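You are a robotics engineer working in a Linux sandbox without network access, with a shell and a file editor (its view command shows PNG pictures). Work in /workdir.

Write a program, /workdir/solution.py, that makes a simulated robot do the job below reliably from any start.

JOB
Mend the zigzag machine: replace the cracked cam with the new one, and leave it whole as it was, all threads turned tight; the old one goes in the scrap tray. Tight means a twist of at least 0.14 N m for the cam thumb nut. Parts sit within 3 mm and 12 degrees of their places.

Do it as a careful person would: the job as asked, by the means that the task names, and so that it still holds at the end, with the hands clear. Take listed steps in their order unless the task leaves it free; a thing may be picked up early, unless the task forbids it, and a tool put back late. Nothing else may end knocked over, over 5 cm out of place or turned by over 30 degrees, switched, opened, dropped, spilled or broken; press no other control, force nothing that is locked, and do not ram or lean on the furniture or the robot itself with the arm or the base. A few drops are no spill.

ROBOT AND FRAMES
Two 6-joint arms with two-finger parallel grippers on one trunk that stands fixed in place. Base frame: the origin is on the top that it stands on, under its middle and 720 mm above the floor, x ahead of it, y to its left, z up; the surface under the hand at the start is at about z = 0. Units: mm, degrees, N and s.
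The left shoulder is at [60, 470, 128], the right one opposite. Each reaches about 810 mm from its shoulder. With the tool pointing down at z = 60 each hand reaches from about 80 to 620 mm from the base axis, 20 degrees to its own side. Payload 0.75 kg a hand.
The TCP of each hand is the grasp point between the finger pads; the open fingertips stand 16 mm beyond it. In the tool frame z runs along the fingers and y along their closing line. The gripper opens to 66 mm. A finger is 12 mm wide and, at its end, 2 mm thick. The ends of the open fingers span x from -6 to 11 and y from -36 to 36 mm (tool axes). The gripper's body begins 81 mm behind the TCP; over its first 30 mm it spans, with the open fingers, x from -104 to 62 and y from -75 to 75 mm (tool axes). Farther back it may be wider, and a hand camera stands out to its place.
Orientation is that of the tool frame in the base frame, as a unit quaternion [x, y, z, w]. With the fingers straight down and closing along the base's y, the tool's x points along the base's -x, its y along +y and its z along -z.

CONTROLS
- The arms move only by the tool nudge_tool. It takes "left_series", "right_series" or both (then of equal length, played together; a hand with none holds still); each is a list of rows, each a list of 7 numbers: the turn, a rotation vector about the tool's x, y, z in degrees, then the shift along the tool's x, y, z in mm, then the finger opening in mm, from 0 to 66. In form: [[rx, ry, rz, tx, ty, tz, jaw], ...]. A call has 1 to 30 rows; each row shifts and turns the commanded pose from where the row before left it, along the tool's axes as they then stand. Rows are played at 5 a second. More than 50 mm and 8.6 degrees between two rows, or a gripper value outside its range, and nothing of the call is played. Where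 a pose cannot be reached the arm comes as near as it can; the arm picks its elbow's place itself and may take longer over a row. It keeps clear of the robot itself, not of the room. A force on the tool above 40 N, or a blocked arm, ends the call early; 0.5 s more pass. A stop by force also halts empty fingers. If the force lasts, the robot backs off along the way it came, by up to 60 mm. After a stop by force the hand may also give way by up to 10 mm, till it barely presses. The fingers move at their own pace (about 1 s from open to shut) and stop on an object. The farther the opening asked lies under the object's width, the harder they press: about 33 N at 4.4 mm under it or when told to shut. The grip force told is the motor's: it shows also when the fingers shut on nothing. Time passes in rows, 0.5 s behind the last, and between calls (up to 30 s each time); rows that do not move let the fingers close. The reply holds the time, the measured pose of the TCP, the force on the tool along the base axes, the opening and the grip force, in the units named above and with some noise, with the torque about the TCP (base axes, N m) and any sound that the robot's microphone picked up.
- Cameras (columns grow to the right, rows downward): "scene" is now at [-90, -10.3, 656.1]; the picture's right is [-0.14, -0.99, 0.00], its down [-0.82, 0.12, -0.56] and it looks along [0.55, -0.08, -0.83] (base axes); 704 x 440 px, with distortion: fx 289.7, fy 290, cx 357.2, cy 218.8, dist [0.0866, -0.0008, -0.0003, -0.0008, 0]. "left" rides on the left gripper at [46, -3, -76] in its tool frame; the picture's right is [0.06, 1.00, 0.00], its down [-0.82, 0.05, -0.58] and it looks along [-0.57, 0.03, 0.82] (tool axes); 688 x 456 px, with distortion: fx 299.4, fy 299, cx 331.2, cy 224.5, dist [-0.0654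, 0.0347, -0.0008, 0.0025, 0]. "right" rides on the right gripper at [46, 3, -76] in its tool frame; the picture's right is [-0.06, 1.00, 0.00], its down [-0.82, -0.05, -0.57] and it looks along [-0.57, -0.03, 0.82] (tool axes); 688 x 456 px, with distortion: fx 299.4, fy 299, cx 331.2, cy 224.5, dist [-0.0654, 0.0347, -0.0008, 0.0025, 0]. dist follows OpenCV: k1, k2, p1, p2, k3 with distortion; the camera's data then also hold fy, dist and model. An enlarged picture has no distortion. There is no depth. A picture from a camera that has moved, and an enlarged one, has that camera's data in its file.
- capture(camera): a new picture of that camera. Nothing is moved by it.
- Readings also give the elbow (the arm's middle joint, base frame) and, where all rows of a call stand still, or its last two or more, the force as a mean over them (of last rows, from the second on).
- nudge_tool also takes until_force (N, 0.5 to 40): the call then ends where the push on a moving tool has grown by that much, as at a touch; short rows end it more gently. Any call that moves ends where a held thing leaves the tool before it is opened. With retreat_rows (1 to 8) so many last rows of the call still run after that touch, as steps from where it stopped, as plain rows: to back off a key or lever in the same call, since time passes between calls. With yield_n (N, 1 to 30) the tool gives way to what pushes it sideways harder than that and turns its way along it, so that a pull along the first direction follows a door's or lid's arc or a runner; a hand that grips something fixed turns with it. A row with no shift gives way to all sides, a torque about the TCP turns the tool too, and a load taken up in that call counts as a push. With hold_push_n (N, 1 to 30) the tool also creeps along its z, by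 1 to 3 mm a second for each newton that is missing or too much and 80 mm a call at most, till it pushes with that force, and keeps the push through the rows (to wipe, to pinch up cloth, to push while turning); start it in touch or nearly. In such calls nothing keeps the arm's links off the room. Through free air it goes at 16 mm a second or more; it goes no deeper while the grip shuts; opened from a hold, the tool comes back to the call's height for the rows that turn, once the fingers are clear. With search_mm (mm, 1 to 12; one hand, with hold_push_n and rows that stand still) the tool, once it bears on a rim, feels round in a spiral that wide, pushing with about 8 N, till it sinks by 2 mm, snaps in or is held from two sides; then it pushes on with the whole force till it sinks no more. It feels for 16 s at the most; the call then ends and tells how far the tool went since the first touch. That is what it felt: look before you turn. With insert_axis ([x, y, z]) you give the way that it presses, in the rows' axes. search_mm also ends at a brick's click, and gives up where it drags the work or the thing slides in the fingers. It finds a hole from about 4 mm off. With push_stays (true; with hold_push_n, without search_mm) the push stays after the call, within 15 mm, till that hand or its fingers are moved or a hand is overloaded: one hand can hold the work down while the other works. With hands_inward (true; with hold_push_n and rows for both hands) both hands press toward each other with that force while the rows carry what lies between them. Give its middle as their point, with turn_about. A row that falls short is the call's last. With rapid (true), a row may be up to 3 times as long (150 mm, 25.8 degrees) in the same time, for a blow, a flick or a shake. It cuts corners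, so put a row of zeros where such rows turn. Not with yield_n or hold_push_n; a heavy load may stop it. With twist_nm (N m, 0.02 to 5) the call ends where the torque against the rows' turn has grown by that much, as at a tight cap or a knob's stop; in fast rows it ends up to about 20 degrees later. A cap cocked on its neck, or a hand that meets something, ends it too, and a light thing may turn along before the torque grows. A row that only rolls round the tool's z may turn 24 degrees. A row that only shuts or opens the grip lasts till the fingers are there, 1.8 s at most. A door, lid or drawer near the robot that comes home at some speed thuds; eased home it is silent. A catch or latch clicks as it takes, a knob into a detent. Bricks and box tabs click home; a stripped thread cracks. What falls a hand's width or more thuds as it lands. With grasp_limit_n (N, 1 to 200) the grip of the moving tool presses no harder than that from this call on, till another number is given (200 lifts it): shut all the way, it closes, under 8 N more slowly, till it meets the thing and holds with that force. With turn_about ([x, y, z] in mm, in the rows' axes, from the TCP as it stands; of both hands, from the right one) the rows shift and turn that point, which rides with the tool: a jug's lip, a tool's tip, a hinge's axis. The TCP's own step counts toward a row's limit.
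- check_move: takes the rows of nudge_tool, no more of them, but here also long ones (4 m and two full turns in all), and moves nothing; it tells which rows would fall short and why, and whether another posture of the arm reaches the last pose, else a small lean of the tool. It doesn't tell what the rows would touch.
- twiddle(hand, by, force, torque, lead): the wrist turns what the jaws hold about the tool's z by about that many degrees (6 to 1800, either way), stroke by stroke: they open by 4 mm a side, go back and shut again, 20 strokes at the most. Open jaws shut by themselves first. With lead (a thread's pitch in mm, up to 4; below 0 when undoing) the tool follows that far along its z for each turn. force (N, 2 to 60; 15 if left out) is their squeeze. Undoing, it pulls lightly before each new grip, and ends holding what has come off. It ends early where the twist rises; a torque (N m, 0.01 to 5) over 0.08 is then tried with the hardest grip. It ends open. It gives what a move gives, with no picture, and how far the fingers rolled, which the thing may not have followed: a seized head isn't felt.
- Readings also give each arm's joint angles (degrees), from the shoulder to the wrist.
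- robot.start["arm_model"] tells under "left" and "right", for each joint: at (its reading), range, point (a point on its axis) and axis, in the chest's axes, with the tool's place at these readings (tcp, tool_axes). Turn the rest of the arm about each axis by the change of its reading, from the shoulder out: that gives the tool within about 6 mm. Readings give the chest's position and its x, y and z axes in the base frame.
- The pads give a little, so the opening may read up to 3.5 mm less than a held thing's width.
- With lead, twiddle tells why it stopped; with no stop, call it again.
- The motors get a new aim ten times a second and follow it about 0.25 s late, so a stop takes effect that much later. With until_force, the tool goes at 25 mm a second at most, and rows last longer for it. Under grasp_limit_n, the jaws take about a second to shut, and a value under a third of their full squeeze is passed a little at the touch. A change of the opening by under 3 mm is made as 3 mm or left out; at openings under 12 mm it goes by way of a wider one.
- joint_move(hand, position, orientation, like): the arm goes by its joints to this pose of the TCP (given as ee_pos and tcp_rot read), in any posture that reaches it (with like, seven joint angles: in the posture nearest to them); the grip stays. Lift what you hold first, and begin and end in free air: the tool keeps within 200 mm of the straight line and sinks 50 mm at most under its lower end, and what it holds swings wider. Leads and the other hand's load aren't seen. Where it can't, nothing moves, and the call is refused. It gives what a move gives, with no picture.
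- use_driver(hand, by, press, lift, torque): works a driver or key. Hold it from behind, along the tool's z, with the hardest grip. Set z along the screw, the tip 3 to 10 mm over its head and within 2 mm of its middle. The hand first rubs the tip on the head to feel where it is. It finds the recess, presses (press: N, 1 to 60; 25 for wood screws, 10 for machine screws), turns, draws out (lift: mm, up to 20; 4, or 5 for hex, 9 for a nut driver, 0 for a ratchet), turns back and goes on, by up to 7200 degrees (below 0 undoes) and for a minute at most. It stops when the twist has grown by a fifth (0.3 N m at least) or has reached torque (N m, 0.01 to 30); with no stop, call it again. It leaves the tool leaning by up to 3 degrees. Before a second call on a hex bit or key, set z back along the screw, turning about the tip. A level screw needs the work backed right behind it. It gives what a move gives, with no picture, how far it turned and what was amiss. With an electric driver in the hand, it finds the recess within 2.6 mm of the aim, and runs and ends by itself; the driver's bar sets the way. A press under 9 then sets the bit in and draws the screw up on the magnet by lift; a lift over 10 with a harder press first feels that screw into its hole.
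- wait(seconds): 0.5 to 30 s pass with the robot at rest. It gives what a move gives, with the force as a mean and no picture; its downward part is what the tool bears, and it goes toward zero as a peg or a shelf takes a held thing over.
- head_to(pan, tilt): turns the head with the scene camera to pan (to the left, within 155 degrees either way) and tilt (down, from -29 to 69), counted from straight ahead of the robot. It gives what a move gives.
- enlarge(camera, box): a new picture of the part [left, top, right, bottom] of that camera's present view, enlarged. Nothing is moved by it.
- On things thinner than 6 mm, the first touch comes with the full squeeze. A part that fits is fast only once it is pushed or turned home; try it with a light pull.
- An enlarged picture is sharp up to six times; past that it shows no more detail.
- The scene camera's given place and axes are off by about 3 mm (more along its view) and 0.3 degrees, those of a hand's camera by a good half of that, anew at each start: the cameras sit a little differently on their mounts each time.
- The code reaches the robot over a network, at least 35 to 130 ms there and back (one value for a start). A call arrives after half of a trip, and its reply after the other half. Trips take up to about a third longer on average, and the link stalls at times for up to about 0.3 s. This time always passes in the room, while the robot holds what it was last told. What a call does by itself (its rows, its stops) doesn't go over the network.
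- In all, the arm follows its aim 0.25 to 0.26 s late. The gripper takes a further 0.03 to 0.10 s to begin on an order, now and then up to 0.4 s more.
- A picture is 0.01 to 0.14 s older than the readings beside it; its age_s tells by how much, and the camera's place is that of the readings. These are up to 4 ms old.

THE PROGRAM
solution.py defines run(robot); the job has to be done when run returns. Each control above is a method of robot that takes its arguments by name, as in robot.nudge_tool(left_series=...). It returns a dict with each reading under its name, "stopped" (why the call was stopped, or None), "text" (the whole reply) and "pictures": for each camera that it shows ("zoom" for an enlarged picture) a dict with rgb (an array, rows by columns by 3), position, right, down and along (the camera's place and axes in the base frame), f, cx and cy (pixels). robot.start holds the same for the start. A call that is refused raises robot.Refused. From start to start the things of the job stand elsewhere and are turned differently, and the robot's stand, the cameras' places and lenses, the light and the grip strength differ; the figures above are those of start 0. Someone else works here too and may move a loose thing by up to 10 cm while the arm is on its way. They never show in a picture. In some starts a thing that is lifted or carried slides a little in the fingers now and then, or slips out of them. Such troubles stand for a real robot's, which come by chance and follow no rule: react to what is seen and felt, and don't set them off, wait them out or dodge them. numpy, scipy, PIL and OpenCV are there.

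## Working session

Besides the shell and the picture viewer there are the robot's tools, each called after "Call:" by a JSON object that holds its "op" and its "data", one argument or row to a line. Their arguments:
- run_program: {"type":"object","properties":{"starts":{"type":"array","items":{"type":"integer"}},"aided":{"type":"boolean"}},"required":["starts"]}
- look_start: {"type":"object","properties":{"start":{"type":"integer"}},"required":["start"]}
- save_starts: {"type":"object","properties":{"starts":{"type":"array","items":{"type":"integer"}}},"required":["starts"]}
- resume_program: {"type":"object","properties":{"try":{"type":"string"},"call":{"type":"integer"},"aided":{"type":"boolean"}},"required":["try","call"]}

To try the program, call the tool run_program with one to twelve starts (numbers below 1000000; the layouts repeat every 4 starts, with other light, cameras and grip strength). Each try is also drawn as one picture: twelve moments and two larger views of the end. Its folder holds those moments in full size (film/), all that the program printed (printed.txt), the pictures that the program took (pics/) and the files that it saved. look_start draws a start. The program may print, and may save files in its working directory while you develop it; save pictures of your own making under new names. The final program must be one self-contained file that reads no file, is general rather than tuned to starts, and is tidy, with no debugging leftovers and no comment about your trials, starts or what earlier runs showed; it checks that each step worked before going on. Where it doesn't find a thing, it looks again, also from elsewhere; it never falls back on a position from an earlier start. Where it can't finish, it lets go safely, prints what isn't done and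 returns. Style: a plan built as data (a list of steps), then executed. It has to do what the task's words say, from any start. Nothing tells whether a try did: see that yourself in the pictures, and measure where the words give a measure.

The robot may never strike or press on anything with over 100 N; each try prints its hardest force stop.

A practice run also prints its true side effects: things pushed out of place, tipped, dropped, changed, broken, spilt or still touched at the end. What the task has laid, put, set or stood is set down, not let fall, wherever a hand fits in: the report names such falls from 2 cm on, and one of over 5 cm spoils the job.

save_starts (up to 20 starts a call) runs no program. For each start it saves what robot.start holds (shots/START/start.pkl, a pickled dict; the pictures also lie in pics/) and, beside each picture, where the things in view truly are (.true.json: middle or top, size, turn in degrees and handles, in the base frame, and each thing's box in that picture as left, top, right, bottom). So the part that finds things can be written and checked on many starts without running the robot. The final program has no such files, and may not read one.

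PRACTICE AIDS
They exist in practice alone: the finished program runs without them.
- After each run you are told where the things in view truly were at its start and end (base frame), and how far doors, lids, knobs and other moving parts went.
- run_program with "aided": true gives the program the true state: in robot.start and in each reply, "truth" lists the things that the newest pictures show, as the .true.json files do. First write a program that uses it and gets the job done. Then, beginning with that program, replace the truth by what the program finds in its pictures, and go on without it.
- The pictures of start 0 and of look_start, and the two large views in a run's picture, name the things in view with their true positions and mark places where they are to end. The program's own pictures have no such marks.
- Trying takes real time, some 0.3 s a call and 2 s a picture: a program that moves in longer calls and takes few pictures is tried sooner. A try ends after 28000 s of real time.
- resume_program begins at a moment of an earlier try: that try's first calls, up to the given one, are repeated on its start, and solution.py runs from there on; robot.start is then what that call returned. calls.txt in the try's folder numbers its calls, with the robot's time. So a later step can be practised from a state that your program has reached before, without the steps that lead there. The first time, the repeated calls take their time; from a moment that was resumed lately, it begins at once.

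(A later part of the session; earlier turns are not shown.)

View /tmp/a.png

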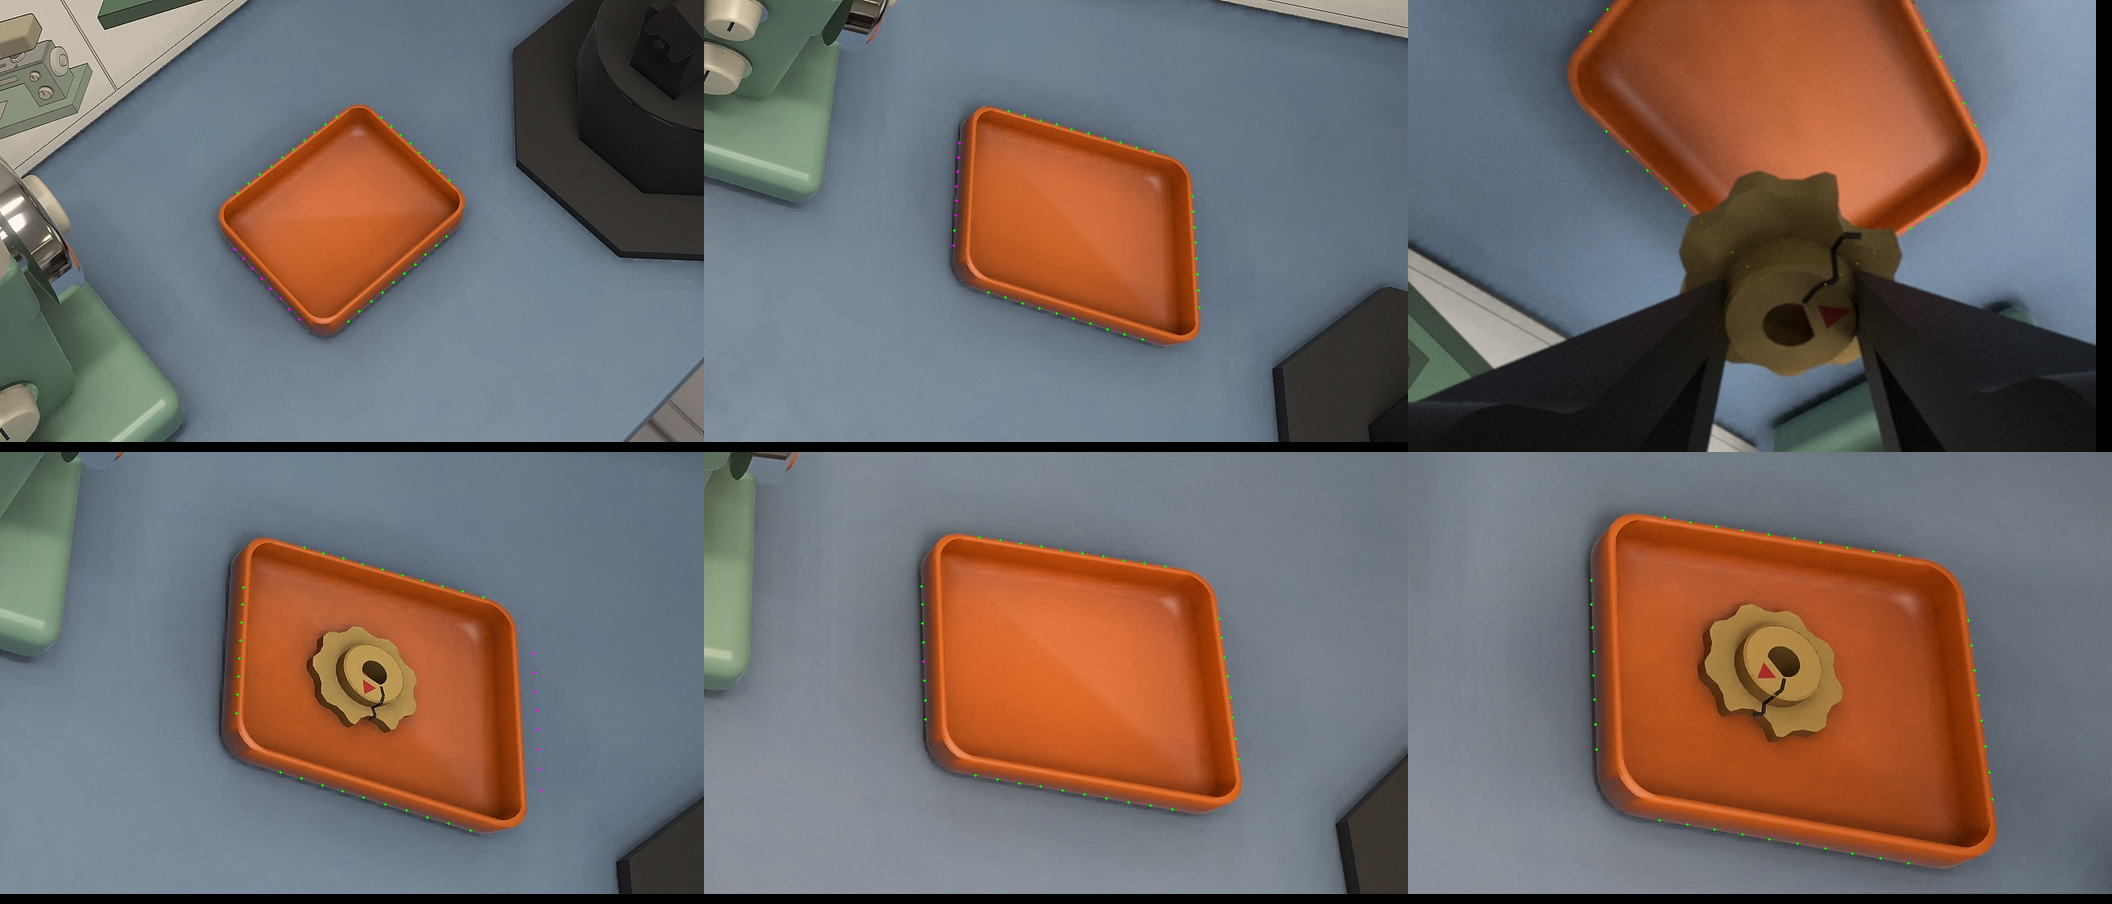

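```bash
cd /workdir && ls && wc -l src/*.py dev/hooks.py mk.py && cat mk.py && cat src/a_head.py src/b_shapes.py src/c_models.py
```

```text
__pycache__
an1.py
an2.py
an3.py
an4.py
ba.py
ba0.pkl
ba2.py
cb.py
cb2.py
cb3.py
cb4.py
cb5.py
db.py
dev
fb.py
log.txt
mk.py
mk.sh
mont.py
pics
refit.py
runs
rv.py
shots
solution.py
src
start0
tl.py
vt.py
   81 src/a_head.py
   72 src/b_shapes.py
   65 src/c_models.py
  174 src/d_vision.py
   71 src/e_belief.py
  292 src/f_arm.py
  188 src/g_bench.py
  166 src/h_hands.py
  178 src/i_job.py
   96 dev/hooks.py
   11 mk.py
 1394 total
#!/usr/bin/env python3
"""mk.py [run label [last [extra file]]] - builds solution.py with development hooks; 'final' builds it without."""
import sys,glob,pickle,base64,zlib,py_compile
src=''.join(open(f).read() for f in sorted(glob.glob('/workdir/src/*.py'))); a=sys.argv[1:]+[None]*4
if a[0]!='final':
    res,first=None,0
    if a[0] and a[0]!='-':
        z=pickle.load(open(glob.glob(f'/workdir/runs/{a[0]}*/snaps.pkl')[0],'rb'))[a[1]]; res=base64.b64encode(z).decode(); first=int(a[1]) if a[1].isdigit() else 0
        print('resume at call',pickle.loads(zlib.decompress(z))['call'])
    src+=f"\nRESUME, FIRST, LAST = {res!r}, {first}, {int(a[2]) if a[2] and a[2]!='-' else None}\n"+(open(a[3]).read() if a[3] else '')+open('/workdir/dev/hooks.py').read()
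open('/workdir/solution.py','w').write(src); py_compile.compile('/workdir/solution.py',doraise=True); print('built',src.count('\n'))
"""Mend the zigzag machine: swap the cracked cam for the new one and close the machine again.

Lengths are in mm and angles in degrees. A pose is a 4 x 4 matrix; a thing's origin is the middle of
its foot, with z up. The arms' readings are some degrees off, so every picture of a known shape is
also used to calibrate the camera and the arm that took it.
"""
from collections import namedtuple

import cv2
import numpy as np
from scipy import ndimage
from scipy.spatial.transform import Rotation


# ---------------------------------------------------------------------------- poses

def pose(place=(0, 0, 0), axes=None):
    T = np.eye(4)
    T[:3, 3] = place
    if axes is not None:
        T[:3, :3] = axes
    return T


def from_vector(x):
    """The pose with shift x[:3] and rotation vector x[3:]."""
    return pose(x[:3], cv2.Rodrigues(np.radians(np.array(x[3:], float)))[0])


def to_vector(T):
    return np.r_[T[:3, 3], Rotation.from_matrix(T[:3, :3]).as_rotvec(degrees=True)]


def inverse(T):
    return pose(-T[:3, :3].T @ T[:3, 3], T[:3, :3].T)


def transform(T, points):
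    return np.asarray(points, float) @ T[:3, :3].T + T[:3, 3]


def upright(x, y, z=0.0, yaw=0.0):
    return from_vector([x, y, z, 0, 0, yaw])


def between(A, B, share):
    """The pose that lies this share of the straight way from A to B."""
    return A @ from_vector(share * to_vector(inverse(A) @ B))


def gap(A, B):
    """How far apart two poses are, in mm and in degrees."""
    return np.linalg.norm(to_vector(inverse(A) @ B).reshape(2, 3), axis=1)


def shifted(T, x=0.0, y=0.0, z=0.0):
    """T moved along the base's axes."""
    return pose((x, y, z)) @ T


def yaw_of(T):
    return np.degrees(np.arctan2(T[1, 0] - T[0, 1], T[0, 0] + T[1, 1]))


def tilt_of(T):
    return np.degrees(np.arccos(np.clip(T[2, 2], -1, 1)))


def wrapped(angle):
    return (angle + 180) % 360 - 180


def unit(v):
    return v / np.linalg.norm(v, axis=-1, keepdims=True)


def derivative(function, x, step=0.01):
    """How the pose function(x) shifts and turns, in its own axes, with each element of x."""
    back = inverse(function(x))
    return np.array([to_vector(back @ function(x + step * e)) for e in np.eye(len(x))]).T / step


# ---------------------------------------------------------------------------- shapes

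# Weights of red, green and blue that are larger just inside an edge than just outside it.
BRIGHT, DARK = (.33, .34, .33), (-.33, -.34, -.33)
NOT_BLUE, CREAM = (1.5, -.9, -.6), (1, 0, -.6)
RED, YELLOW, BLUE = (1, -.6, -.4), (.7, .2, -1), (-.7, -.7, .8)


def box(x0, x1, y0, y1):
    return np.array([[x0, y0], [x1, y0], [x1, y1], [x0, y1]], float)


def ring(radii, corners):
    """A polygon whose corners take these radii in turn."""
    angle = (np.arange(corners) + .5) * 2 * np.pi / corners
    return np.resize(radii, corners)[:, None] * np.c_[np.cos(angle), np.sin(angle)]


def pointer(base, tip, half_width):
    corners = np.array([[base, -half_width], [tip, 0], [base, half_width]], float)
    return corners if tip > base else corners[::-1]


def solid(outline, z0, z1):
    return np.vstack([np.c_[outline, np.full(len(outline), float(z))] for z in (z0, z1)])


class Edges:
    """Sample points round an upright prism whose outline runs anticlockwise.

    counts: points for each side. depth: how far inside and outside an edge its colours hold.
    lenience: how much an edge counts whose colours go against the cue. rounding: of the top and bottom edges.
    """

    def __init__(self, outline, z0, z1, cue, depth, counts=(1,), lenience=0.0, rounding=(0, 0), margin=0.0,
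                 weight=1.0, far_only=False):
        points, along = [], []
        for i, (a, b) in enumerate(zip(outline, np.roll(outline, -1, 0))):
            n, way = counts[i % len(counts)], unit(b - a)
            a, b = a + margin * way, b - margin * way
            points += [a + (b - a) * (k + .5) / n for k in range(n)]
            along += [way] * n
        self.points, self.along = np.c_[points, np.zeros(len(points))], np.c_[along, np.zeros(len(points))]
        self.out = np.cross(self.along, [0, 0, 1])
        self.z0, self.z1, self.cue, self.depth, self.lenience = z0, z1, cue, depth, lenience
        self.rounding, self.weight, self.far_only = rounding, weight, far_only

    def seen_from(self, eye):
        """The points of the outline as it shows from there, and which of them are to be used."""
        facing = ((eye - self.points) * self.out).sum(1, keepdims=True) > 0
        radius = np.where(facing, self.rounding[1], self.rounding[0])
        core = self.points - radius * self.out + np.where(facing, self.z0 + radius, self.z1 - radius) * [0, 0, 1]
        across = unit(np.cross(self.along, eye - core))
        across *= np.sign((across * self.out).sum(1, keepdims=True))
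        return core + radius * across, ~(facing[:, 0] & self.far_only)


class Lines:
    """Sample points on straight edges, each given as (start, end, outward direction)."""

    def __init__(self, lines, cue, depth, count):
        share = (np.arange(count)[:, None] + .5) / count
        lines = np.array(lines, float)
        self.points = np.vstack([a + (b - a) * share for a, b, _ in lines])
        self.along = np.repeat(unit(lines[:, 1] - lines[:, 0]), count, 0)
        self.out = np.repeat(lines[:, 2], count, 0)
        self.cue, self.depth, self.weight, self.lenience = cue, depth, 1.0, 0.0

    def seen_from(self, eye):
        return self.points, np.ones(len(self.points), bool)


# ---------------------------------------------------------------------------- the things of the job

# The machine's origin lies on the table under the cam spindle; its x points away from its knobs.
DECK_TOP, CAM_FOOT, SPINDLE_TOP, STUD_TOP = 197.0, 201.0, 231.5, 243.0
COVER_SEAT = upright(0, 52.5, 190)
CAM_HEIGHT, NUT_HEIGHT, TRAY_FLOOR = 16.0, 12.0, 4.0
MACHINE_BOXES = [((-65, -125, 0), (50, 200, 213)), ((-85, -125, 0), (85, 225, 45))]
SHAFT_BLOCKS = solid(box(8, 32, 62, 182), DECK_TOP, 213)

DECK = [Edges(box(-40.4, 40.4, -85.4, 190.6), 190, DECK_TOP, NOT_BLUE, 8, (14, 44), rounding=(1.5, 0), margin=3, weight=.6,
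              far_only=True),
        Edges(box(-17.8, -12.6, 40.6, 154.7), DECK_TOP, 201, YELLOW, 2, (3, 16), rounding=(.8, 0), margin=.7),
        Edges(pointer(-36.2, -26.1, 4.9), DECK_TOP, DECK_TOP, RED, 2, (5,), margin=1.5)]
COVER = [Edges(box(-45, 45, -142, 142), 0, 62.8, CREAM, 12, (8, 36), rounding=(12.4, 0), margin=16),
         Edges(box(-6.4, 6.4, -39.1, 39.1), 77.6, 80, DARK, 4, (3, 10), rounding=(1, 0), margin=2.5, weight=.5)]
NUT = [Edges(ring(10.1, 28), NUT_HEIGHT, NUT_HEIGHT, NOT_BLUE, 2, lenience=.6),
       Edges(ring(3.45, 16), NUT_HEIGHT, NUT_HEIGHT, DARK, 1.2, lenience=.6)]
TRAY = [Edges(box(-49.8, 49.8, -59.6, 59.6), 0, 25, RED, 8, (8, 10), lenience=.3, rounding=(2, 9), margin=16)]


def cam_shape(radii, cue, mark_cue):
    """A cam's mark and the flat of its bore lie toward -x."""
    bore = np.maximum(ring(5.41, 16), [-3.62, -9])
    return [Edges(ring(radii, 36), 0, 7.1, cue, 3, lenience=.4),
            Edges(bore, CAM_HEIGHT, CAM_HEIGHT, DARK, 1.5, lenience=.3, weight=.7),
            Edges(pointer(-6.1, -11.9, 3.1), CAM_HEIGHT, CAM_HEIGHT, mark_cue, 1, (3,), margin=1)]


ZIGZAG = [20.85, 20.85, 23, 23]
NEW_CAM = cam_shape(ZIGZAG, BRIGHT, RED)
CRACKED_CAM = cam_shape((5 * ZIGZAG)[:19] + [18.6, 17.3, 16.3, 19.6, 23] + 3 * ZIGZAG, YELLOW, (.3, -1, .2))
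SCALLOP_CAM = cam_shape([23, 23, 21.2, 21, 20.5, 21, 21.2, 23, 23], BLUE, BRIGHT)
CAM_BODY = [solid(ring(23.3, 18), 0, 7), solid(ring(13.3, 12), 7, CAM_HEIGHT)]


# The gripper, in the tool's axes.
TIP, PAD_MIDDLE = 16.9, 3.2
HAND_POINTS = np.array([(x, side * y, z) for side in (-1, 1) for x, y, z in (
    (20, 75, -81), (-20, 75, -81), (0, 60, -45), (62, 25, -81), (62, 25, -130), (-60, 35, -81), (-104, 25, -81),
    (-140, 25, -100), (-140, 25, -150), (35, 35, -200), (-35, 35, -200))], float)


# How a thing is held: the fingertips' height over its foot, its width there, the opening on the way to it,
# where along the tool's x it lies, and the tool's possible headings (from the thing's own) and leans.
Grip = namedtuple("Grip", "height width opening ahead headings leans")
ALL_ROUND = range(-180, 180, 15)
COVER_GRIP = Grip(65, 13.6, 44, PAD_MIDDLE, (-90, 90), (10, 0, 20))
CAM_GRIP = Grip(8.8, 24.5, 37, PAD_MIDDLE, ALL_ROUND, (12, 0, 24, -12, -24))
NUT_GRIP = Grip(2.5, 20.4, 34, 0, ALL_ROUND, (0, 12, 24, -12, -24))


def finger_edges(opening):
    lines = []
    for side in (-1, 1):
        y = side * opening / 2
        lines += [((-.5, y, 16.95), (7, y, 16.85), (0, 0, 1)), ((-2.23, y, 13), (-8.64, y, -25), (-1, 0, 0)),
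                  ((8.65, y + 5.5 * side, 13), (14.38, y + 23 * side, -20), (1, 0, 0))]
    return [Lines(lines, DARK, 3, 12)]


def finger_bodies(opening):
    corners = np.array([(-2, 0, 17), (8, 0, 17), (8.5, 3.5, 17), (16, 30, -30), (25, 70, -35), (-14, 0, -60), (-14, 70, -60)])
    return [(corners + [0, opening / 2, 0]) * [1, side, 1] for side in (-1, 1)]
```

```bash
cd /workdir && cat src/d_vision.py src/e_belief.py
```

```text
# ---------------------------------------------------------------------------- fitting shapes to pictures

class View:
    """An undistorted picture; points are given in the camera's axes."""

    def __init__(self, picture):
        self.rgb = picture["rgb"].astype(np.float32)
        self.soft = cv2.GaussianBlur(self.rgb, (0, 0), 1.5)
        self.f, self.centre = picture["f"], np.array([picture["cx"], picture["cy"]])
        self.given = camera_pose(picture)
        self.hidden = np.zeros(self.rgb.shape[:2], np.uint8)

    def pixels(self, points):
        return self.f * points[..., :2] / np.maximum(points[..., 2:], 1) + self.centre

    def ray(self, pixel):
        return np.r_[(pixel - self.centre) / self.f, 1]

    def hide(self, points, border=2.0):
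        """Marks the convex hull of these points as hidden."""
        ahead = points[:, 2] > 30
        if ahead.any():
            a, b = points[ahead, None], points[None, ~ahead]
            cuts = a + (b - a) * (a[..., 2:] - 30) / (a[..., 2:] - b[..., 2:])
            pixels = self.pixels(np.vstack([points[ahead], cuts.reshape(-1, 3)]))
            hull = cv2.convexHull(pixels.astype(np.int32))
            cv2.fillConvexPoly(self.hidden, hull, 1)
            cv2.polylines(self.hidden, [hull], True, 1, int(2 * border) + 1)

    def shows(self, pixels):
        height, width = self.hidden.shape
        u, v = np.moveaxis(np.round(pixels).astype(int), -1, 0)
        inside = (u > 3) & (u < width - 4) & (v > 3) & (v < height - 4)
        return inside & (self.hidden[np.clip(v, 0, height - 1), np.clip(u, 0, width - 1)] == 0)


def camera_pose(picture):
    axes = np.array([picture[k] for k in ("right", "down", "along")], float).T
    return pose(picture["position"], Rotation.from_matrix(axes).as_matrix())


def colours(image, pixels):
    pixels = pixels.astype(np.float32)
    return cv2.remap(image, pixels[..., 0], pixels[..., 1], cv2.INTER_LINEAR, borderMode=cv2.BORDER_REPLICATE)


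def strength(change, cue, lenience):
    """How much a change of colour speaks for an edge."""
    agreement = (change * cue).sum(-1)
    return np.where(lenience > 0, np.maximum(agreement, lenience * np.linalg.norm(change, axis=-1)), agreement)


class Samples:
    """The edge points of a shape that face a camera, given the shape's pose in the camera's axes."""

    def __init__(self, shape, T):
        eye, rows = inverse(T)[:3, 3], []
        for number, edges in enumerate(shape):
            points, shown = edges.seen_from(eye)
            same = np.tile([*edges.cue, edges.depth, edges.weight, edges.lenience, number], (len(points), 1))
            rows.append(np.c_[points, edges.along, edges.out, same, np.arange(len(points))][shown])
        table = np.vstack(rows)
        self.points, self.along, self.out, self.cue = (table[:, k:k + 3] for k in (0, 3, 6, 9))
        self.depth, self.weight, self.lenience = table[:, 12:15].T
        self.group, self.number = table[:, 15].astype(int), table[:, 16].astype(int)


def contrast_score(view, samples, poses, spread):
    """For each pose, how well the colours on the two sides of the edges agree with the shape."""
    step = spread * samples.depth[:, None] * samples.out
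    sides = [view.pixels(np.einsum("kij,nj->kni", poses[:, :3, :3], samples.points + sign * step) + poses[:, None, :3, 3])
             for sign in (-1, 1)]
    inner, outer = (colours(view.soft, side) for side in sides)
    contrast = strength(inner - outer, samples.cue, samples.lenience) / (15 + (inner + outer).mean(-1) / 2)
    return (np.clip(contrast / .3, -.5, 1) * view.shows(sides[0]) * view.shows(sides[1])) @ samples.weight


def rough_pose(view, shape, T, covariance, random, count=1500):
    """Cross-entropy search round T; gives the best step in the shape's own axes."""
    samples, weights = Samples(shape, T), np.linalg.inv(covariance)
    mean, scatter = np.zeros(6), 1.5 * covariance
    for spread in (1, 1, 1, .7, .7, .5, .4):
        steps = mean + random.standard_normal((count, 6)) @ np.linalg.cholesky(scatter).T
        poses = np.tile(np.eye(4), (count, 1, 1))
        poses[:, :3, :3], poses[:, :3, 3] = Rotation.from_rotvec(steps[:, 3:], degrees=True).as_matrix(), steps[:, :3]
        score = contrast_score(view, samples, T @ poses, spread) - .3 * ((steps @ weights) * steps).sum(1)
        best = steps[np.argsort(-score)[:40]]
        mean, scatter = best[:15].mean(0), 1.3 * np.cov(best.T) + .1 * scatter
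    return mean


def nearest_edges(view, samples, T, reach):
    """Searches across each edge point: which show, which were found, and the offsets and normals."""
    at = view.pixels(transform(T, samples.points))
    along = unit(view.pixels(transform(T, samples.points + .1 * samples.along)) - at + 1e-9)
    normal = along[:, ::-1] * [1, -1]
    outward = view.pixels(transform(T, samples.points + .1 * samples.out)) - at
    normal *= np.where((outward * normal).sum(1) < 0, -1, 1)[:, None]
    offsets = np.arange(-reach - 3, reach + 3.1, .5)
    line = at[:, None] + normal[:, None] * offsets[:, None]
    profile = np.mean([colours(view.rgb, line + k * along[:, None]) for k in (-1, 0, 1)], 0)
    slope = strength(-2 * ndimage.gaussian_filter1d(profile, 1.8, axis=1, order=1), samples.cue[:, None], samples.lenience[:, None])
    peak = (slope >= np.roll(slope, 1, 1)) & (slope > np.roll(slope, -1, 1)) & (abs(offsets) <= reach)
    merit = peak * slope * np.exp(-.5 * (offsets / (.8 * reach)) ** 2)
    row, k = np.arange(len(at)), np.clip(merit.argmax(1), 1, len(offsets) - 2)
    a, b, c = slope[row, k - 1], slope[row, k], slope[row, k + 1]
    offset = offsets[k] + np.clip(.25 * (a - c) / np.minimum(a - 2 * b + c, -1e-6), -.5, .5)
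    shown = view.shows(at + 2 * normal) & view.shows(at - 2 * normal) & (transform(T, samples.points)[:, 2] > 20)
    return shown, shown & peak[row, k] & (b > .8 + .015 * profile.mean((1, 2))), offset, normal


class Fit:
    """A shape's pose in the camera's axes, refined from a guess with a given covariance.

    step leads from the guess to the pose; information is what the picture alone tells of it;
    support is the share of the edge points in sight that lie on an edge.
    """

    def __init__(self, view, shape, guess, covariance, step):
        weights = np.linalg.inv(covariance)
        for reach in (9, 6, 4, 3, 3, 2.5):
            T = guess @ from_vector(step)
            samples = Samples(shape, T)
            shown, found, offset, normal = nearest_edges(view, samples, T, reach)
            X = transform(T, samples.points)
            pull = (view.f / X[:, 2:] * np.c_[normal, -(normal * X[:, :2]).sum(1) / X[:, 2]]) @ T[:3, :3]
            J = np.c_[pull, np.radians(np.cross(samples.points, pull))]
            change = np.zeros(6)
            for _ in range(6):
                trust = found * samples.weight / (1 + ((offset - J @ change) / (reach / 3)) ** 2) ** 2
                self.information = J.T @ (J * trust[:, None])
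                change = np.linalg.solve(self.information + weights, J.T @ (trust * offset) - weights @ step)
            step = to_vector(from_vector(step) @ from_vector(change))
        close = found & (abs(offset - J @ change) < 1.5)
        self.step, self.pose = step, guess @ from_vector(step)
        self.count = close.sum()
        self.support = (close @ samples.weight) / max(shown @ samples.weight, 1)
        self.shares = [close[samples.group == k].sum() / max(shown[samples.group == k].sum(), 1) for k in range(len(shape))]
        self.merit = close @ samples.weight - .5 * step @ weights @ step
        self.good = self.support > .55 and self.count >= 14 and step @ weights @ step < 40


def fit_shape(view, shape, guess, covariance):
    """The best fit from the guess itself and, where that is loose or fits badly, from searches round it."""
    random = np.random.default_rng(0)
    fits = [Fit(view, shape, guess, covariance, np.zeros(6))]
    loose = view.f * np.sqrt(np.trace(covariance[:3, :3])) / np.linalg.norm(guess[:3, 3]) > 6
    for attempt in range(3):
        if max(fit.support for fit in fits) < .75 or (loose and attempt == 0):
            fits.append(Fit(view, shape, guess, covariance, rough_pose(view, shape, guess, covariance, random)))
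    return max(fits, key=lambda fit: fit.merit)


def best_places(view, shape, camera, places, apart, count):
    """Of these upright poses (x, y, z, yaw), the few separate ones at which the shape suits the picture best."""
    poses = np.tile(np.eye(4), (len(places), 1, 1))
    poses[:, :3, 3], poses[:, :3, :3] = places[:, :3], Rotation.from_euler("z", places[:, 3:], degrees=True).as_matrix()
    poses, scores = inverse(camera) @ poses, np.zeros(len(places))
    patch = np.unique(places // (150, 150, 1, 20), axis=0, return_inverse=True)[1].ravel()
    for members in (np.flatnonzero(patch == k) for k in range(patch.max() + 1)):
        samples = Samples(shape, poses[members[len(members) // 2]])
        samples.lenience[:] = 0
        scores[members] = contrast_score(view, samples, poses[members], 1) / samples.weight.sum()
    best = []
    while len(best) < count and scores.max() > .15:
        best.append(places[scores.argmax()])
        scores[np.linalg.norm(places[:, :2] - best[-1][:2], axis=1) < apart] = 0
    return best


def grid(*axes):
    return np.stack(np.meshgrid(*axes, indexing="ij"), -1).reshape(-1, len(axes)).astype(float)


# ---------------------------------------------------------------------------- what the robot believes

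class Belief:
    """One Kalman filter over named blocks of corrections: to the cameras, the arms and the things."""

    def __init__(self):
        self.span, self.x, self.P = {}, np.zeros(0), np.zeros((0, 0))

    def __getitem__(self, name):
        return self.x[self.span[name]]

    def forget(self, name, sigma, keep=0.0):
        """Lets a block fall back to zero with this spread, wholly or in part."""
        if name not in self.span:
            self.span[name] = slice(len(self.x), len(self.x) + len(sigma))
            self.x, self.P = np.pad(self.x, (0, len(sigma))), np.pad(self.P, (0, len(sigma)))
        block = self.span[name]
        self.x[block] *= keep
        self.P[block] *= keep
        self.P[:, block] *= keep
        self.loosen(name, np.sqrt(1 - keep ** 2) * np.array(sigma))

    def loosen(self, name, sigma):
        self.P[self.span[name], self.span[name]] += np.diag(np.square(sigma))

    def spread(self, measure):
        """The derivative of the pose measure() by the corrections, and that pose's covariance."""
        now = self.x

        def trial(x):
            self.x = x
            return measure()

        J = derivative(trial, now)
        self.x = now
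        return J, J @ self.P @ J.T + .1 ** 2 * np.eye(6)

    def learn(self, measure, fit):
        """Takes in a fit that began at measure() with the covariance of spread(measure)."""
        before = self.x
        for _ in range(3):
            J, S = self.spread(measure)
            miss = to_vector(inverse(measure()) @ fit.pose) + J @ (self.x - before)
            self.x = before + self.P @ J.T @ np.linalg.solve(S, miss)
        gain = fit.information @ np.linalg.inv(np.eye(6) + S @ fit.information)
        self.P = self.P - self.P @ J.T @ gain @ J @ self.P
        self.P = (self.P + self.P.T) / 2


class Thing:
    """A thing that stands on the table (no carrier), sits on another thing or is held by an arm."""

    def __init__(self, belief, name, shape, body, grip=None):
        self.belief, self.name, self.shape, self.body, self.grip = belief, name, shape, body, grip
        self.carrier, self.anchor = None, None
        self.height = max(part[:, 2].max() for part in body)

    def put(self, carrier, anchor, sigma):
        self.carrier, self.anchor = carrier, anchor
        self.belief.forget(self.name, sigma)

    def local(self):
        return self.anchor @ from_vector(self.belief[self.name])

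    def pose(self):
        return self.carrier.pose() @ self.local() if self.carrier else self.local()

    def top(self):
        return transform(self.pose(), [0, 0, self.height])
```

```bash
cd /workdir && cat src/f_arm.py
```

```text
# ---------------------------------------------------------------------------- the robot

class Trouble(Exception):
    """A step did not go as it should."""


class Link:
    """Calls the robot and keeps its newest readings."""

    def __init__(self, robot):
        self.robot, self.readings = robot, dict(robot.start)

    def call(self, control, **arguments):
        try:
            reply = getattr(self.robot, control)(**arguments)
        except self.robot.Refused as refusal:
            raise Trouble(f"{control} was refused: {refusal}") from refusal
        self.readings.update(reply)
        return reply


class Chain:
    """An arm's kinematics, over the six joints that turn."""

    def __init__(self, model, chest):
        self.turning = np.linalg.norm(model["axis"], axis=1) > .5
        self.at, self.limits, points, axes = (np.array(model[k], float)[self.turning] for k in ("at", "range", "point", "axis"))
        self.points, self.axes = transform(chest, points), unit(axes) @ chest[:3, :3].T
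        self.tool = chest @ pose(model["tcp"], Rotation.from_matrix(np.transpose(model["tool_axes"])).as_matrix())

    def links(self, joints):
        """How each link has moved from the model's posture."""
        moves = [np.eye(4)]
        for point, axis, angle in zip(self.points, self.axes, np.radians(joints - self.at)):
            turn = cv2.Rodrigues(axis * angle)[0]
            moves.append(moves[-1] @ pose(point - turn @ point, turn))
        return np.array(moves[1:])

    def pose(self, joints):
        return self.links(joints)[-1] @ self.tool

    def pivots(self, links):
        return np.einsum("kij,kj->ki", links[:, :3, :3], self.points) + links[:, :3, 3]

    def solve(self, T, joints):
        """The joint angles for the pose T, or as near as it gets, in the posture of the given ones."""
        for _ in range(30):
            links = self.links(joints)
            now, axes = links[-1] @ self.tool, np.einsum("kij,kj->ki", links[:, :3, :3], self.axes)
            J = np.c_[np.radians(np.cross(axes, now[:3, 3] - self.pivots(links))), 4 * axes].T
            miss = np.r_[T[:3, 3] - now[:3, 3], 4 * to_vector(T @ inverse(now))[3:]]
            change = np.linalg.solve(J.T @ J + 1e-3 * np.eye(6), J.T @ miss)
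            joints = np.clip(joints + change * min(1, 20 / (abs(change).max() + 1e-9)), *self.limits.T)
            if abs(change).max() < 1e-3:
                break
        return joints


class Camera:
    def __init__(self, link, name):
        self.link, self.name = link, name
        start = link.robot.start["pictures"][name]
        self.lens, self.size = View(start), np.array(start["rgb"].shape[1::-1])

    def picture(self, points=None, most=5.0):
        """An undistorted view of everything, or enlarged round the given points of the room."""
        middle, zoom = self.size / 2, 1.0
        if points is not None:
            pixels = np.clip(self.lens.pixels(transform(inverse(self.pose()), points)), 0, self.size)
            low, high = pixels.min(0), pixels.max(0)
            middle, zoom = (low + high) / 2, np.clip((self.size / (high - low + 16)).min(), 1, most)
        half = self.size / zoom / 2
        middle = np.clip(middle, half, self.size - half)
        box = np.round(np.r_[middle - half, middle + half]).astype(int).tolist()
        view = View(self.link.call("enlarge", camera=self.name, box=box)["pictures"]["zoom"])
        self.taken_from(view.given)
        return view


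class HeadCamera(Camera):
    def __init__(self, link, belief):
        super().__init__(link, "scene")
        self.belief, self.given = belief, self.lens.given
        belief.forget("scene", (2.5, 2.5, 4, .3, .3, .3))

    def taken_from(self, given):
        self.given = given

    def pose(self):
        return self.given @ from_vector(self.belief["scene"])

    def turn_to(self, point):
        x, y, z = point - self.given[:3, 3]
        self.link.call("head_to", pan=np.degrees(np.arctan2(y, x)), tilt=min(68.0, np.degrees(np.arctan2(-z, np.hypot(x, y)))))
        return self.picture()


class HandCamera(Camera):
    def __init__(self, link, belief, arm):
        super().__init__(link, arm.side)
        self.belief, self.arm = belief, arm
        self.mount = inverse(arm.reading()) @ self.lens.given
        belief.forget(arm.side + " camera", (1.2, 1.2, 2, .2, .2, .2))

    def taken_from(self, given):
        self.arm.note(given @ inverse(self.mount))

    def pose(self):
        return self.arm.pose() @ self.mount @ from_vector(self.belief[self.name + " camera"])


class Arm:
    """One arm. Its poses are the tool's believed true ones; the readings' errors are taken out here."""

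    SLACK = np.array([.22, .55, .45, .15, .2, .25])  # how far friction holds each joint behind its aim
    DRIFT = np.array([.3, .4, .4, .4, .4, .3])       # the part of a reading's error that changes with posture

    def __init__(self, link, belief, side):
        self.link, self.belief, self.side = link, belief, side
        readings = link.readings
        chest = pose(readings["chest position"], Rotation.from_matrix(np.transpose(readings["chest axes"])).as_matrix())
        self.chain = Chain(readings["arm_model"][side], chest)
        self.shoulder = self.chain.points[1]
        self.joints = self.chain.solve(self.reading(), self.chain.at)
        self.home = self.chain.pose(self.joints)
        self.command, self.droop = None, np.array([0, -1., -.5, 0, 0, 0])
        self.jaw = min(66.0, self.opening())
        belief.forget(side + " offsets", (1.5, 1.2, 1.5, 3.5, 2.5, 2.5))
        belief.forget(side + " drift", self.DRIFT)
        belief.forget(side + " stand", (1.5, 1.5, 1.5))
        self.camera = HandCamera(link, belief, self)

    def reading(self):
        readings = self.link.readings
        return pose(readings[self.side + "_ee_pos"], Rotation.from_quat(readings[self.side + "_tcp_rot"]).as_matrix())

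    def opening(self):
        return self.link.readings[self.side + "_opening"]

    def wrist(self):
        """How far the wrist is rolled about the tool's z."""
        return self.joints[5] * np.sign(self.chain.axes[5] @ self.chain.tool[:3, 2])

    def note(self, reading):
        joints = self.chain.solve(reading, np.array(self.link.readings[self.side + "_joint angles"])[self.chain.turning])
        self.belief.forget(self.side + " drift", self.DRIFT, np.exp(-np.linalg.norm(joints - self.joints) / 200))
        self.joints = joints

    def errors(self):
        return self.belief[self.side + " offsets"] + self.belief[self.side + " drift"]

    def pose_at(self, joints):
        return shifted(self.chain.pose(joints + self.errors()), *self.belief[self.side + " stand"])

    def pose(self):
        return self.pose_at(self.joints)

    def joints_for(self, T, near):
        """The joint readings with which the tool truly is at T."""
        return self.chain.solve(shifted(T, *-self.belief[self.side + " stand"]), near + self.errors()) - self.errors()

    def bearing(self, point):
        return np.degrees(np.arctan2(*(point - self.shoulder)[1::-1]))

    def posture(self, T):
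        """The joint readings for T, or None where T is out of easy reach."""
        joints = self.joints_for(T, np.array([self.bearing(T[:3, 3]) * self.chain.axes[0, 2], 0, 90, 0, 90, 0]))
        margins = np.minimum(joints - self.chain.limits[:, 0], self.chain.limits[:, 1] - joints)
        return joints if gap(self.pose_at(joints), T).max() < .2 and (margins > (5, 5, 15, 5, 4, 35)).all() and joints[4] > 15 else None

    def do(self, control, **arguments):
        """A call after which the commanded pose is no longer known."""
        reply = self.link.call(control, **arguments)
        self.command = None
        self.note(self.reading())
        return reply

    def find_command(self):
        """In free air, sets the commanded pose to a known one that leaves the tool where it is."""
        aim = self.chain.pose(self.joints + self.droop)
        self.do("joint_move", hand=self.side, position=aim[:3, 3].tolist(), like=self.link.readings[self.side + "_joint angles"],
                orientation=Rotation.from_matrix(aim[:3, :3]).as_quat().tolist())
        self.command = aim

    def nudge(self, rows, **limits):
        """Plays rows of a turn and a shift; tells why they were stopped, if they were."""
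        command = self.command
        series = [[*map(float, row), self.jaw] for row in rows]
        stopped = self.do("nudge_tool", **{self.side + "_series": series}, **limits)["stopped"]
        if command is not None and not stopped and "hold_push_n" not in limits:
            for row in series:
                command = command @ from_vector(row[3:6] + row[:3])
            self.command = command
        return stopped

    def play(self, aims):
        """Commands these joint angles one after the other."""
        if self.command is None:
            self.command = self.chain.pose(self.joints + self.droop)
        command, rows = self.command, []
        for aim in map(self.chain.pose, aims):
            count = int(max(gap(command, aim) / (48, 8.4))) + 1
            for goal in [between(command, aim, (k + 1) / count) for k in range(count)]:
                rows.append(np.roll(to_vector(inverse(command) @ goal), 3))
                command = goal
        for first in range(0, len(rows), 30):
            stopped = self.nudge(rows[first:first + 30])
            if stopped:
                raise Trouble(f"the {self.side} arm was stopped: {stopped}")

    def aim(self, goal, start):
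        """The command that brings the joints from start to goal against gravity and friction."""
        return goal + self.droop + .9 * self.SLACK * np.clip((goal - start) / .1, -1, 1)

    def glide(self, *path, step=25.0):
        """Moves along straight lines through these poses."""
        start, joints, aims = self.pose(), self.joints, []
        for end in path:
            count = int(max(gap(start, end) / (step, 6))) + 1
            for k in range(count):
                T = between(start, end, (k + 1) / count)
                goal = self.joints_for(T, joints)
                if gap(self.pose_at(goal), T).max() > 15:
                    raise Trouble(f"the {self.side} arm does not reach {T[:3, 3].round()}")
                aims.append(self.aim(goal, joints))
                joints = goal
            start = end
        self.play(aims + aims[-1:] * 2)

    def raised(self, T, level):
        """T with its fingertips at least at this level, leaning outward as far as the reach asks."""
        tips = (T @ TIPS)[:3, 3]
        T, tips = shifted(T, z=max(level - tips[2], 0)), np.r_[tips[:2], max(level, tips[2])]
        heading = upright(*tips, self.bearing(tips))
        for lean in range(0, 46, 3):
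            leaning = heading @ from_vector([0, 0, 0, 0, -lean, 0]) @ inverse(heading) @ T
            if self.posture(leaning) is not None:
                return leaning
        raise Trouble(f"the {self.side} arm does not reach over {tips.round()}")

    def travel(self, goal, level):
        """Goes up to a level, across and down to the goal."""
        if abs(self.wrist()) > 130:
            self.roll(-self.wrist())
        up, over = self.raised(self.pose(), level), self.raised(goal, level)
        across = []
        for share in np.linspace(0, 1, 7):
            T = self.pose_at(self.posture(up) + share * (self.posture(over) - self.posture(up))) @ TIPS
            across.append(pose((up @ TIPS + share * (over - up) @ TIPS)[:3, 3], T[:3, :3]) @ inverse(TIPS))
        self.glide(*across, goal)

    def trim(self, T, learning=.2):
        """A small correction toward T, made mostly by the wrist, whose joints stick least."""
        miss = self.joints_for(T, self.joints) - self.joints
        J = derivative(lambda joints: self.chain.pose(joints) @ TIPS, self.joints) / np.c_[[.2, .2, .6, .3, .3, .3]]
        goal = self.joints + np.linalg.solve(J.T @ J + np.diag([100, 150, 40, 1, 1, 1]), J.T @ J @ miss)
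        self.play([self.aim(goal, self.joints)] * 3)
        self.droop = np.clip(self.droop + learning * (goal - self.joints), -2.5, 2.5)

    def miss(self, T):
        """How far the fingertips are from where T has them: sideways, in height, and in degrees."""
        x, y, z = (self.pose() @ TIPS - T @ TIPS)[:3, 3]
        return np.array([np.hypot(x, y), abs(z), gap(self.pose(), T)[1]])

    def settle(self, T, within=(1.0, 1.5, 1.2), tries=8):
        """In free air, corrects till the tool is this near to T."""
        for _ in range(tries):
            if (self.miss(T) < within).all():
                return True
            self.trim(T)
        return (self.miss(T) < within).all()

    def roll(self, angle, pace=22.0, **limits):
        """Rolls the wrist alone by this angle about the tool's z; tells why it stopped short, if it did."""
        count = int(abs(angle) / pace) + 1
        return self.nudge([[0, 0, angle / count, 0, 0, 0]] * count + [[0] * 6], **limits)

    def set_jaw(self, opening):
        self.jaw = opening
        self.nudge([[0] * 6] * 2)
        return self.opening()


DOWN = from_vector([0, 0, 0, 0, 180, 0])
TIPS = pose((0, 0, TIP))


def pointing_down(azimuth, lean=0.0):
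    """The tool's axes with its camera looking toward the azimuth and its fingers leaning that way."""
    return from_vector([0, 0, 0, 0, 0, azimuth]) @ from_vector([0, 0, 0, 0, -lean, 0]) @ DOWN
```

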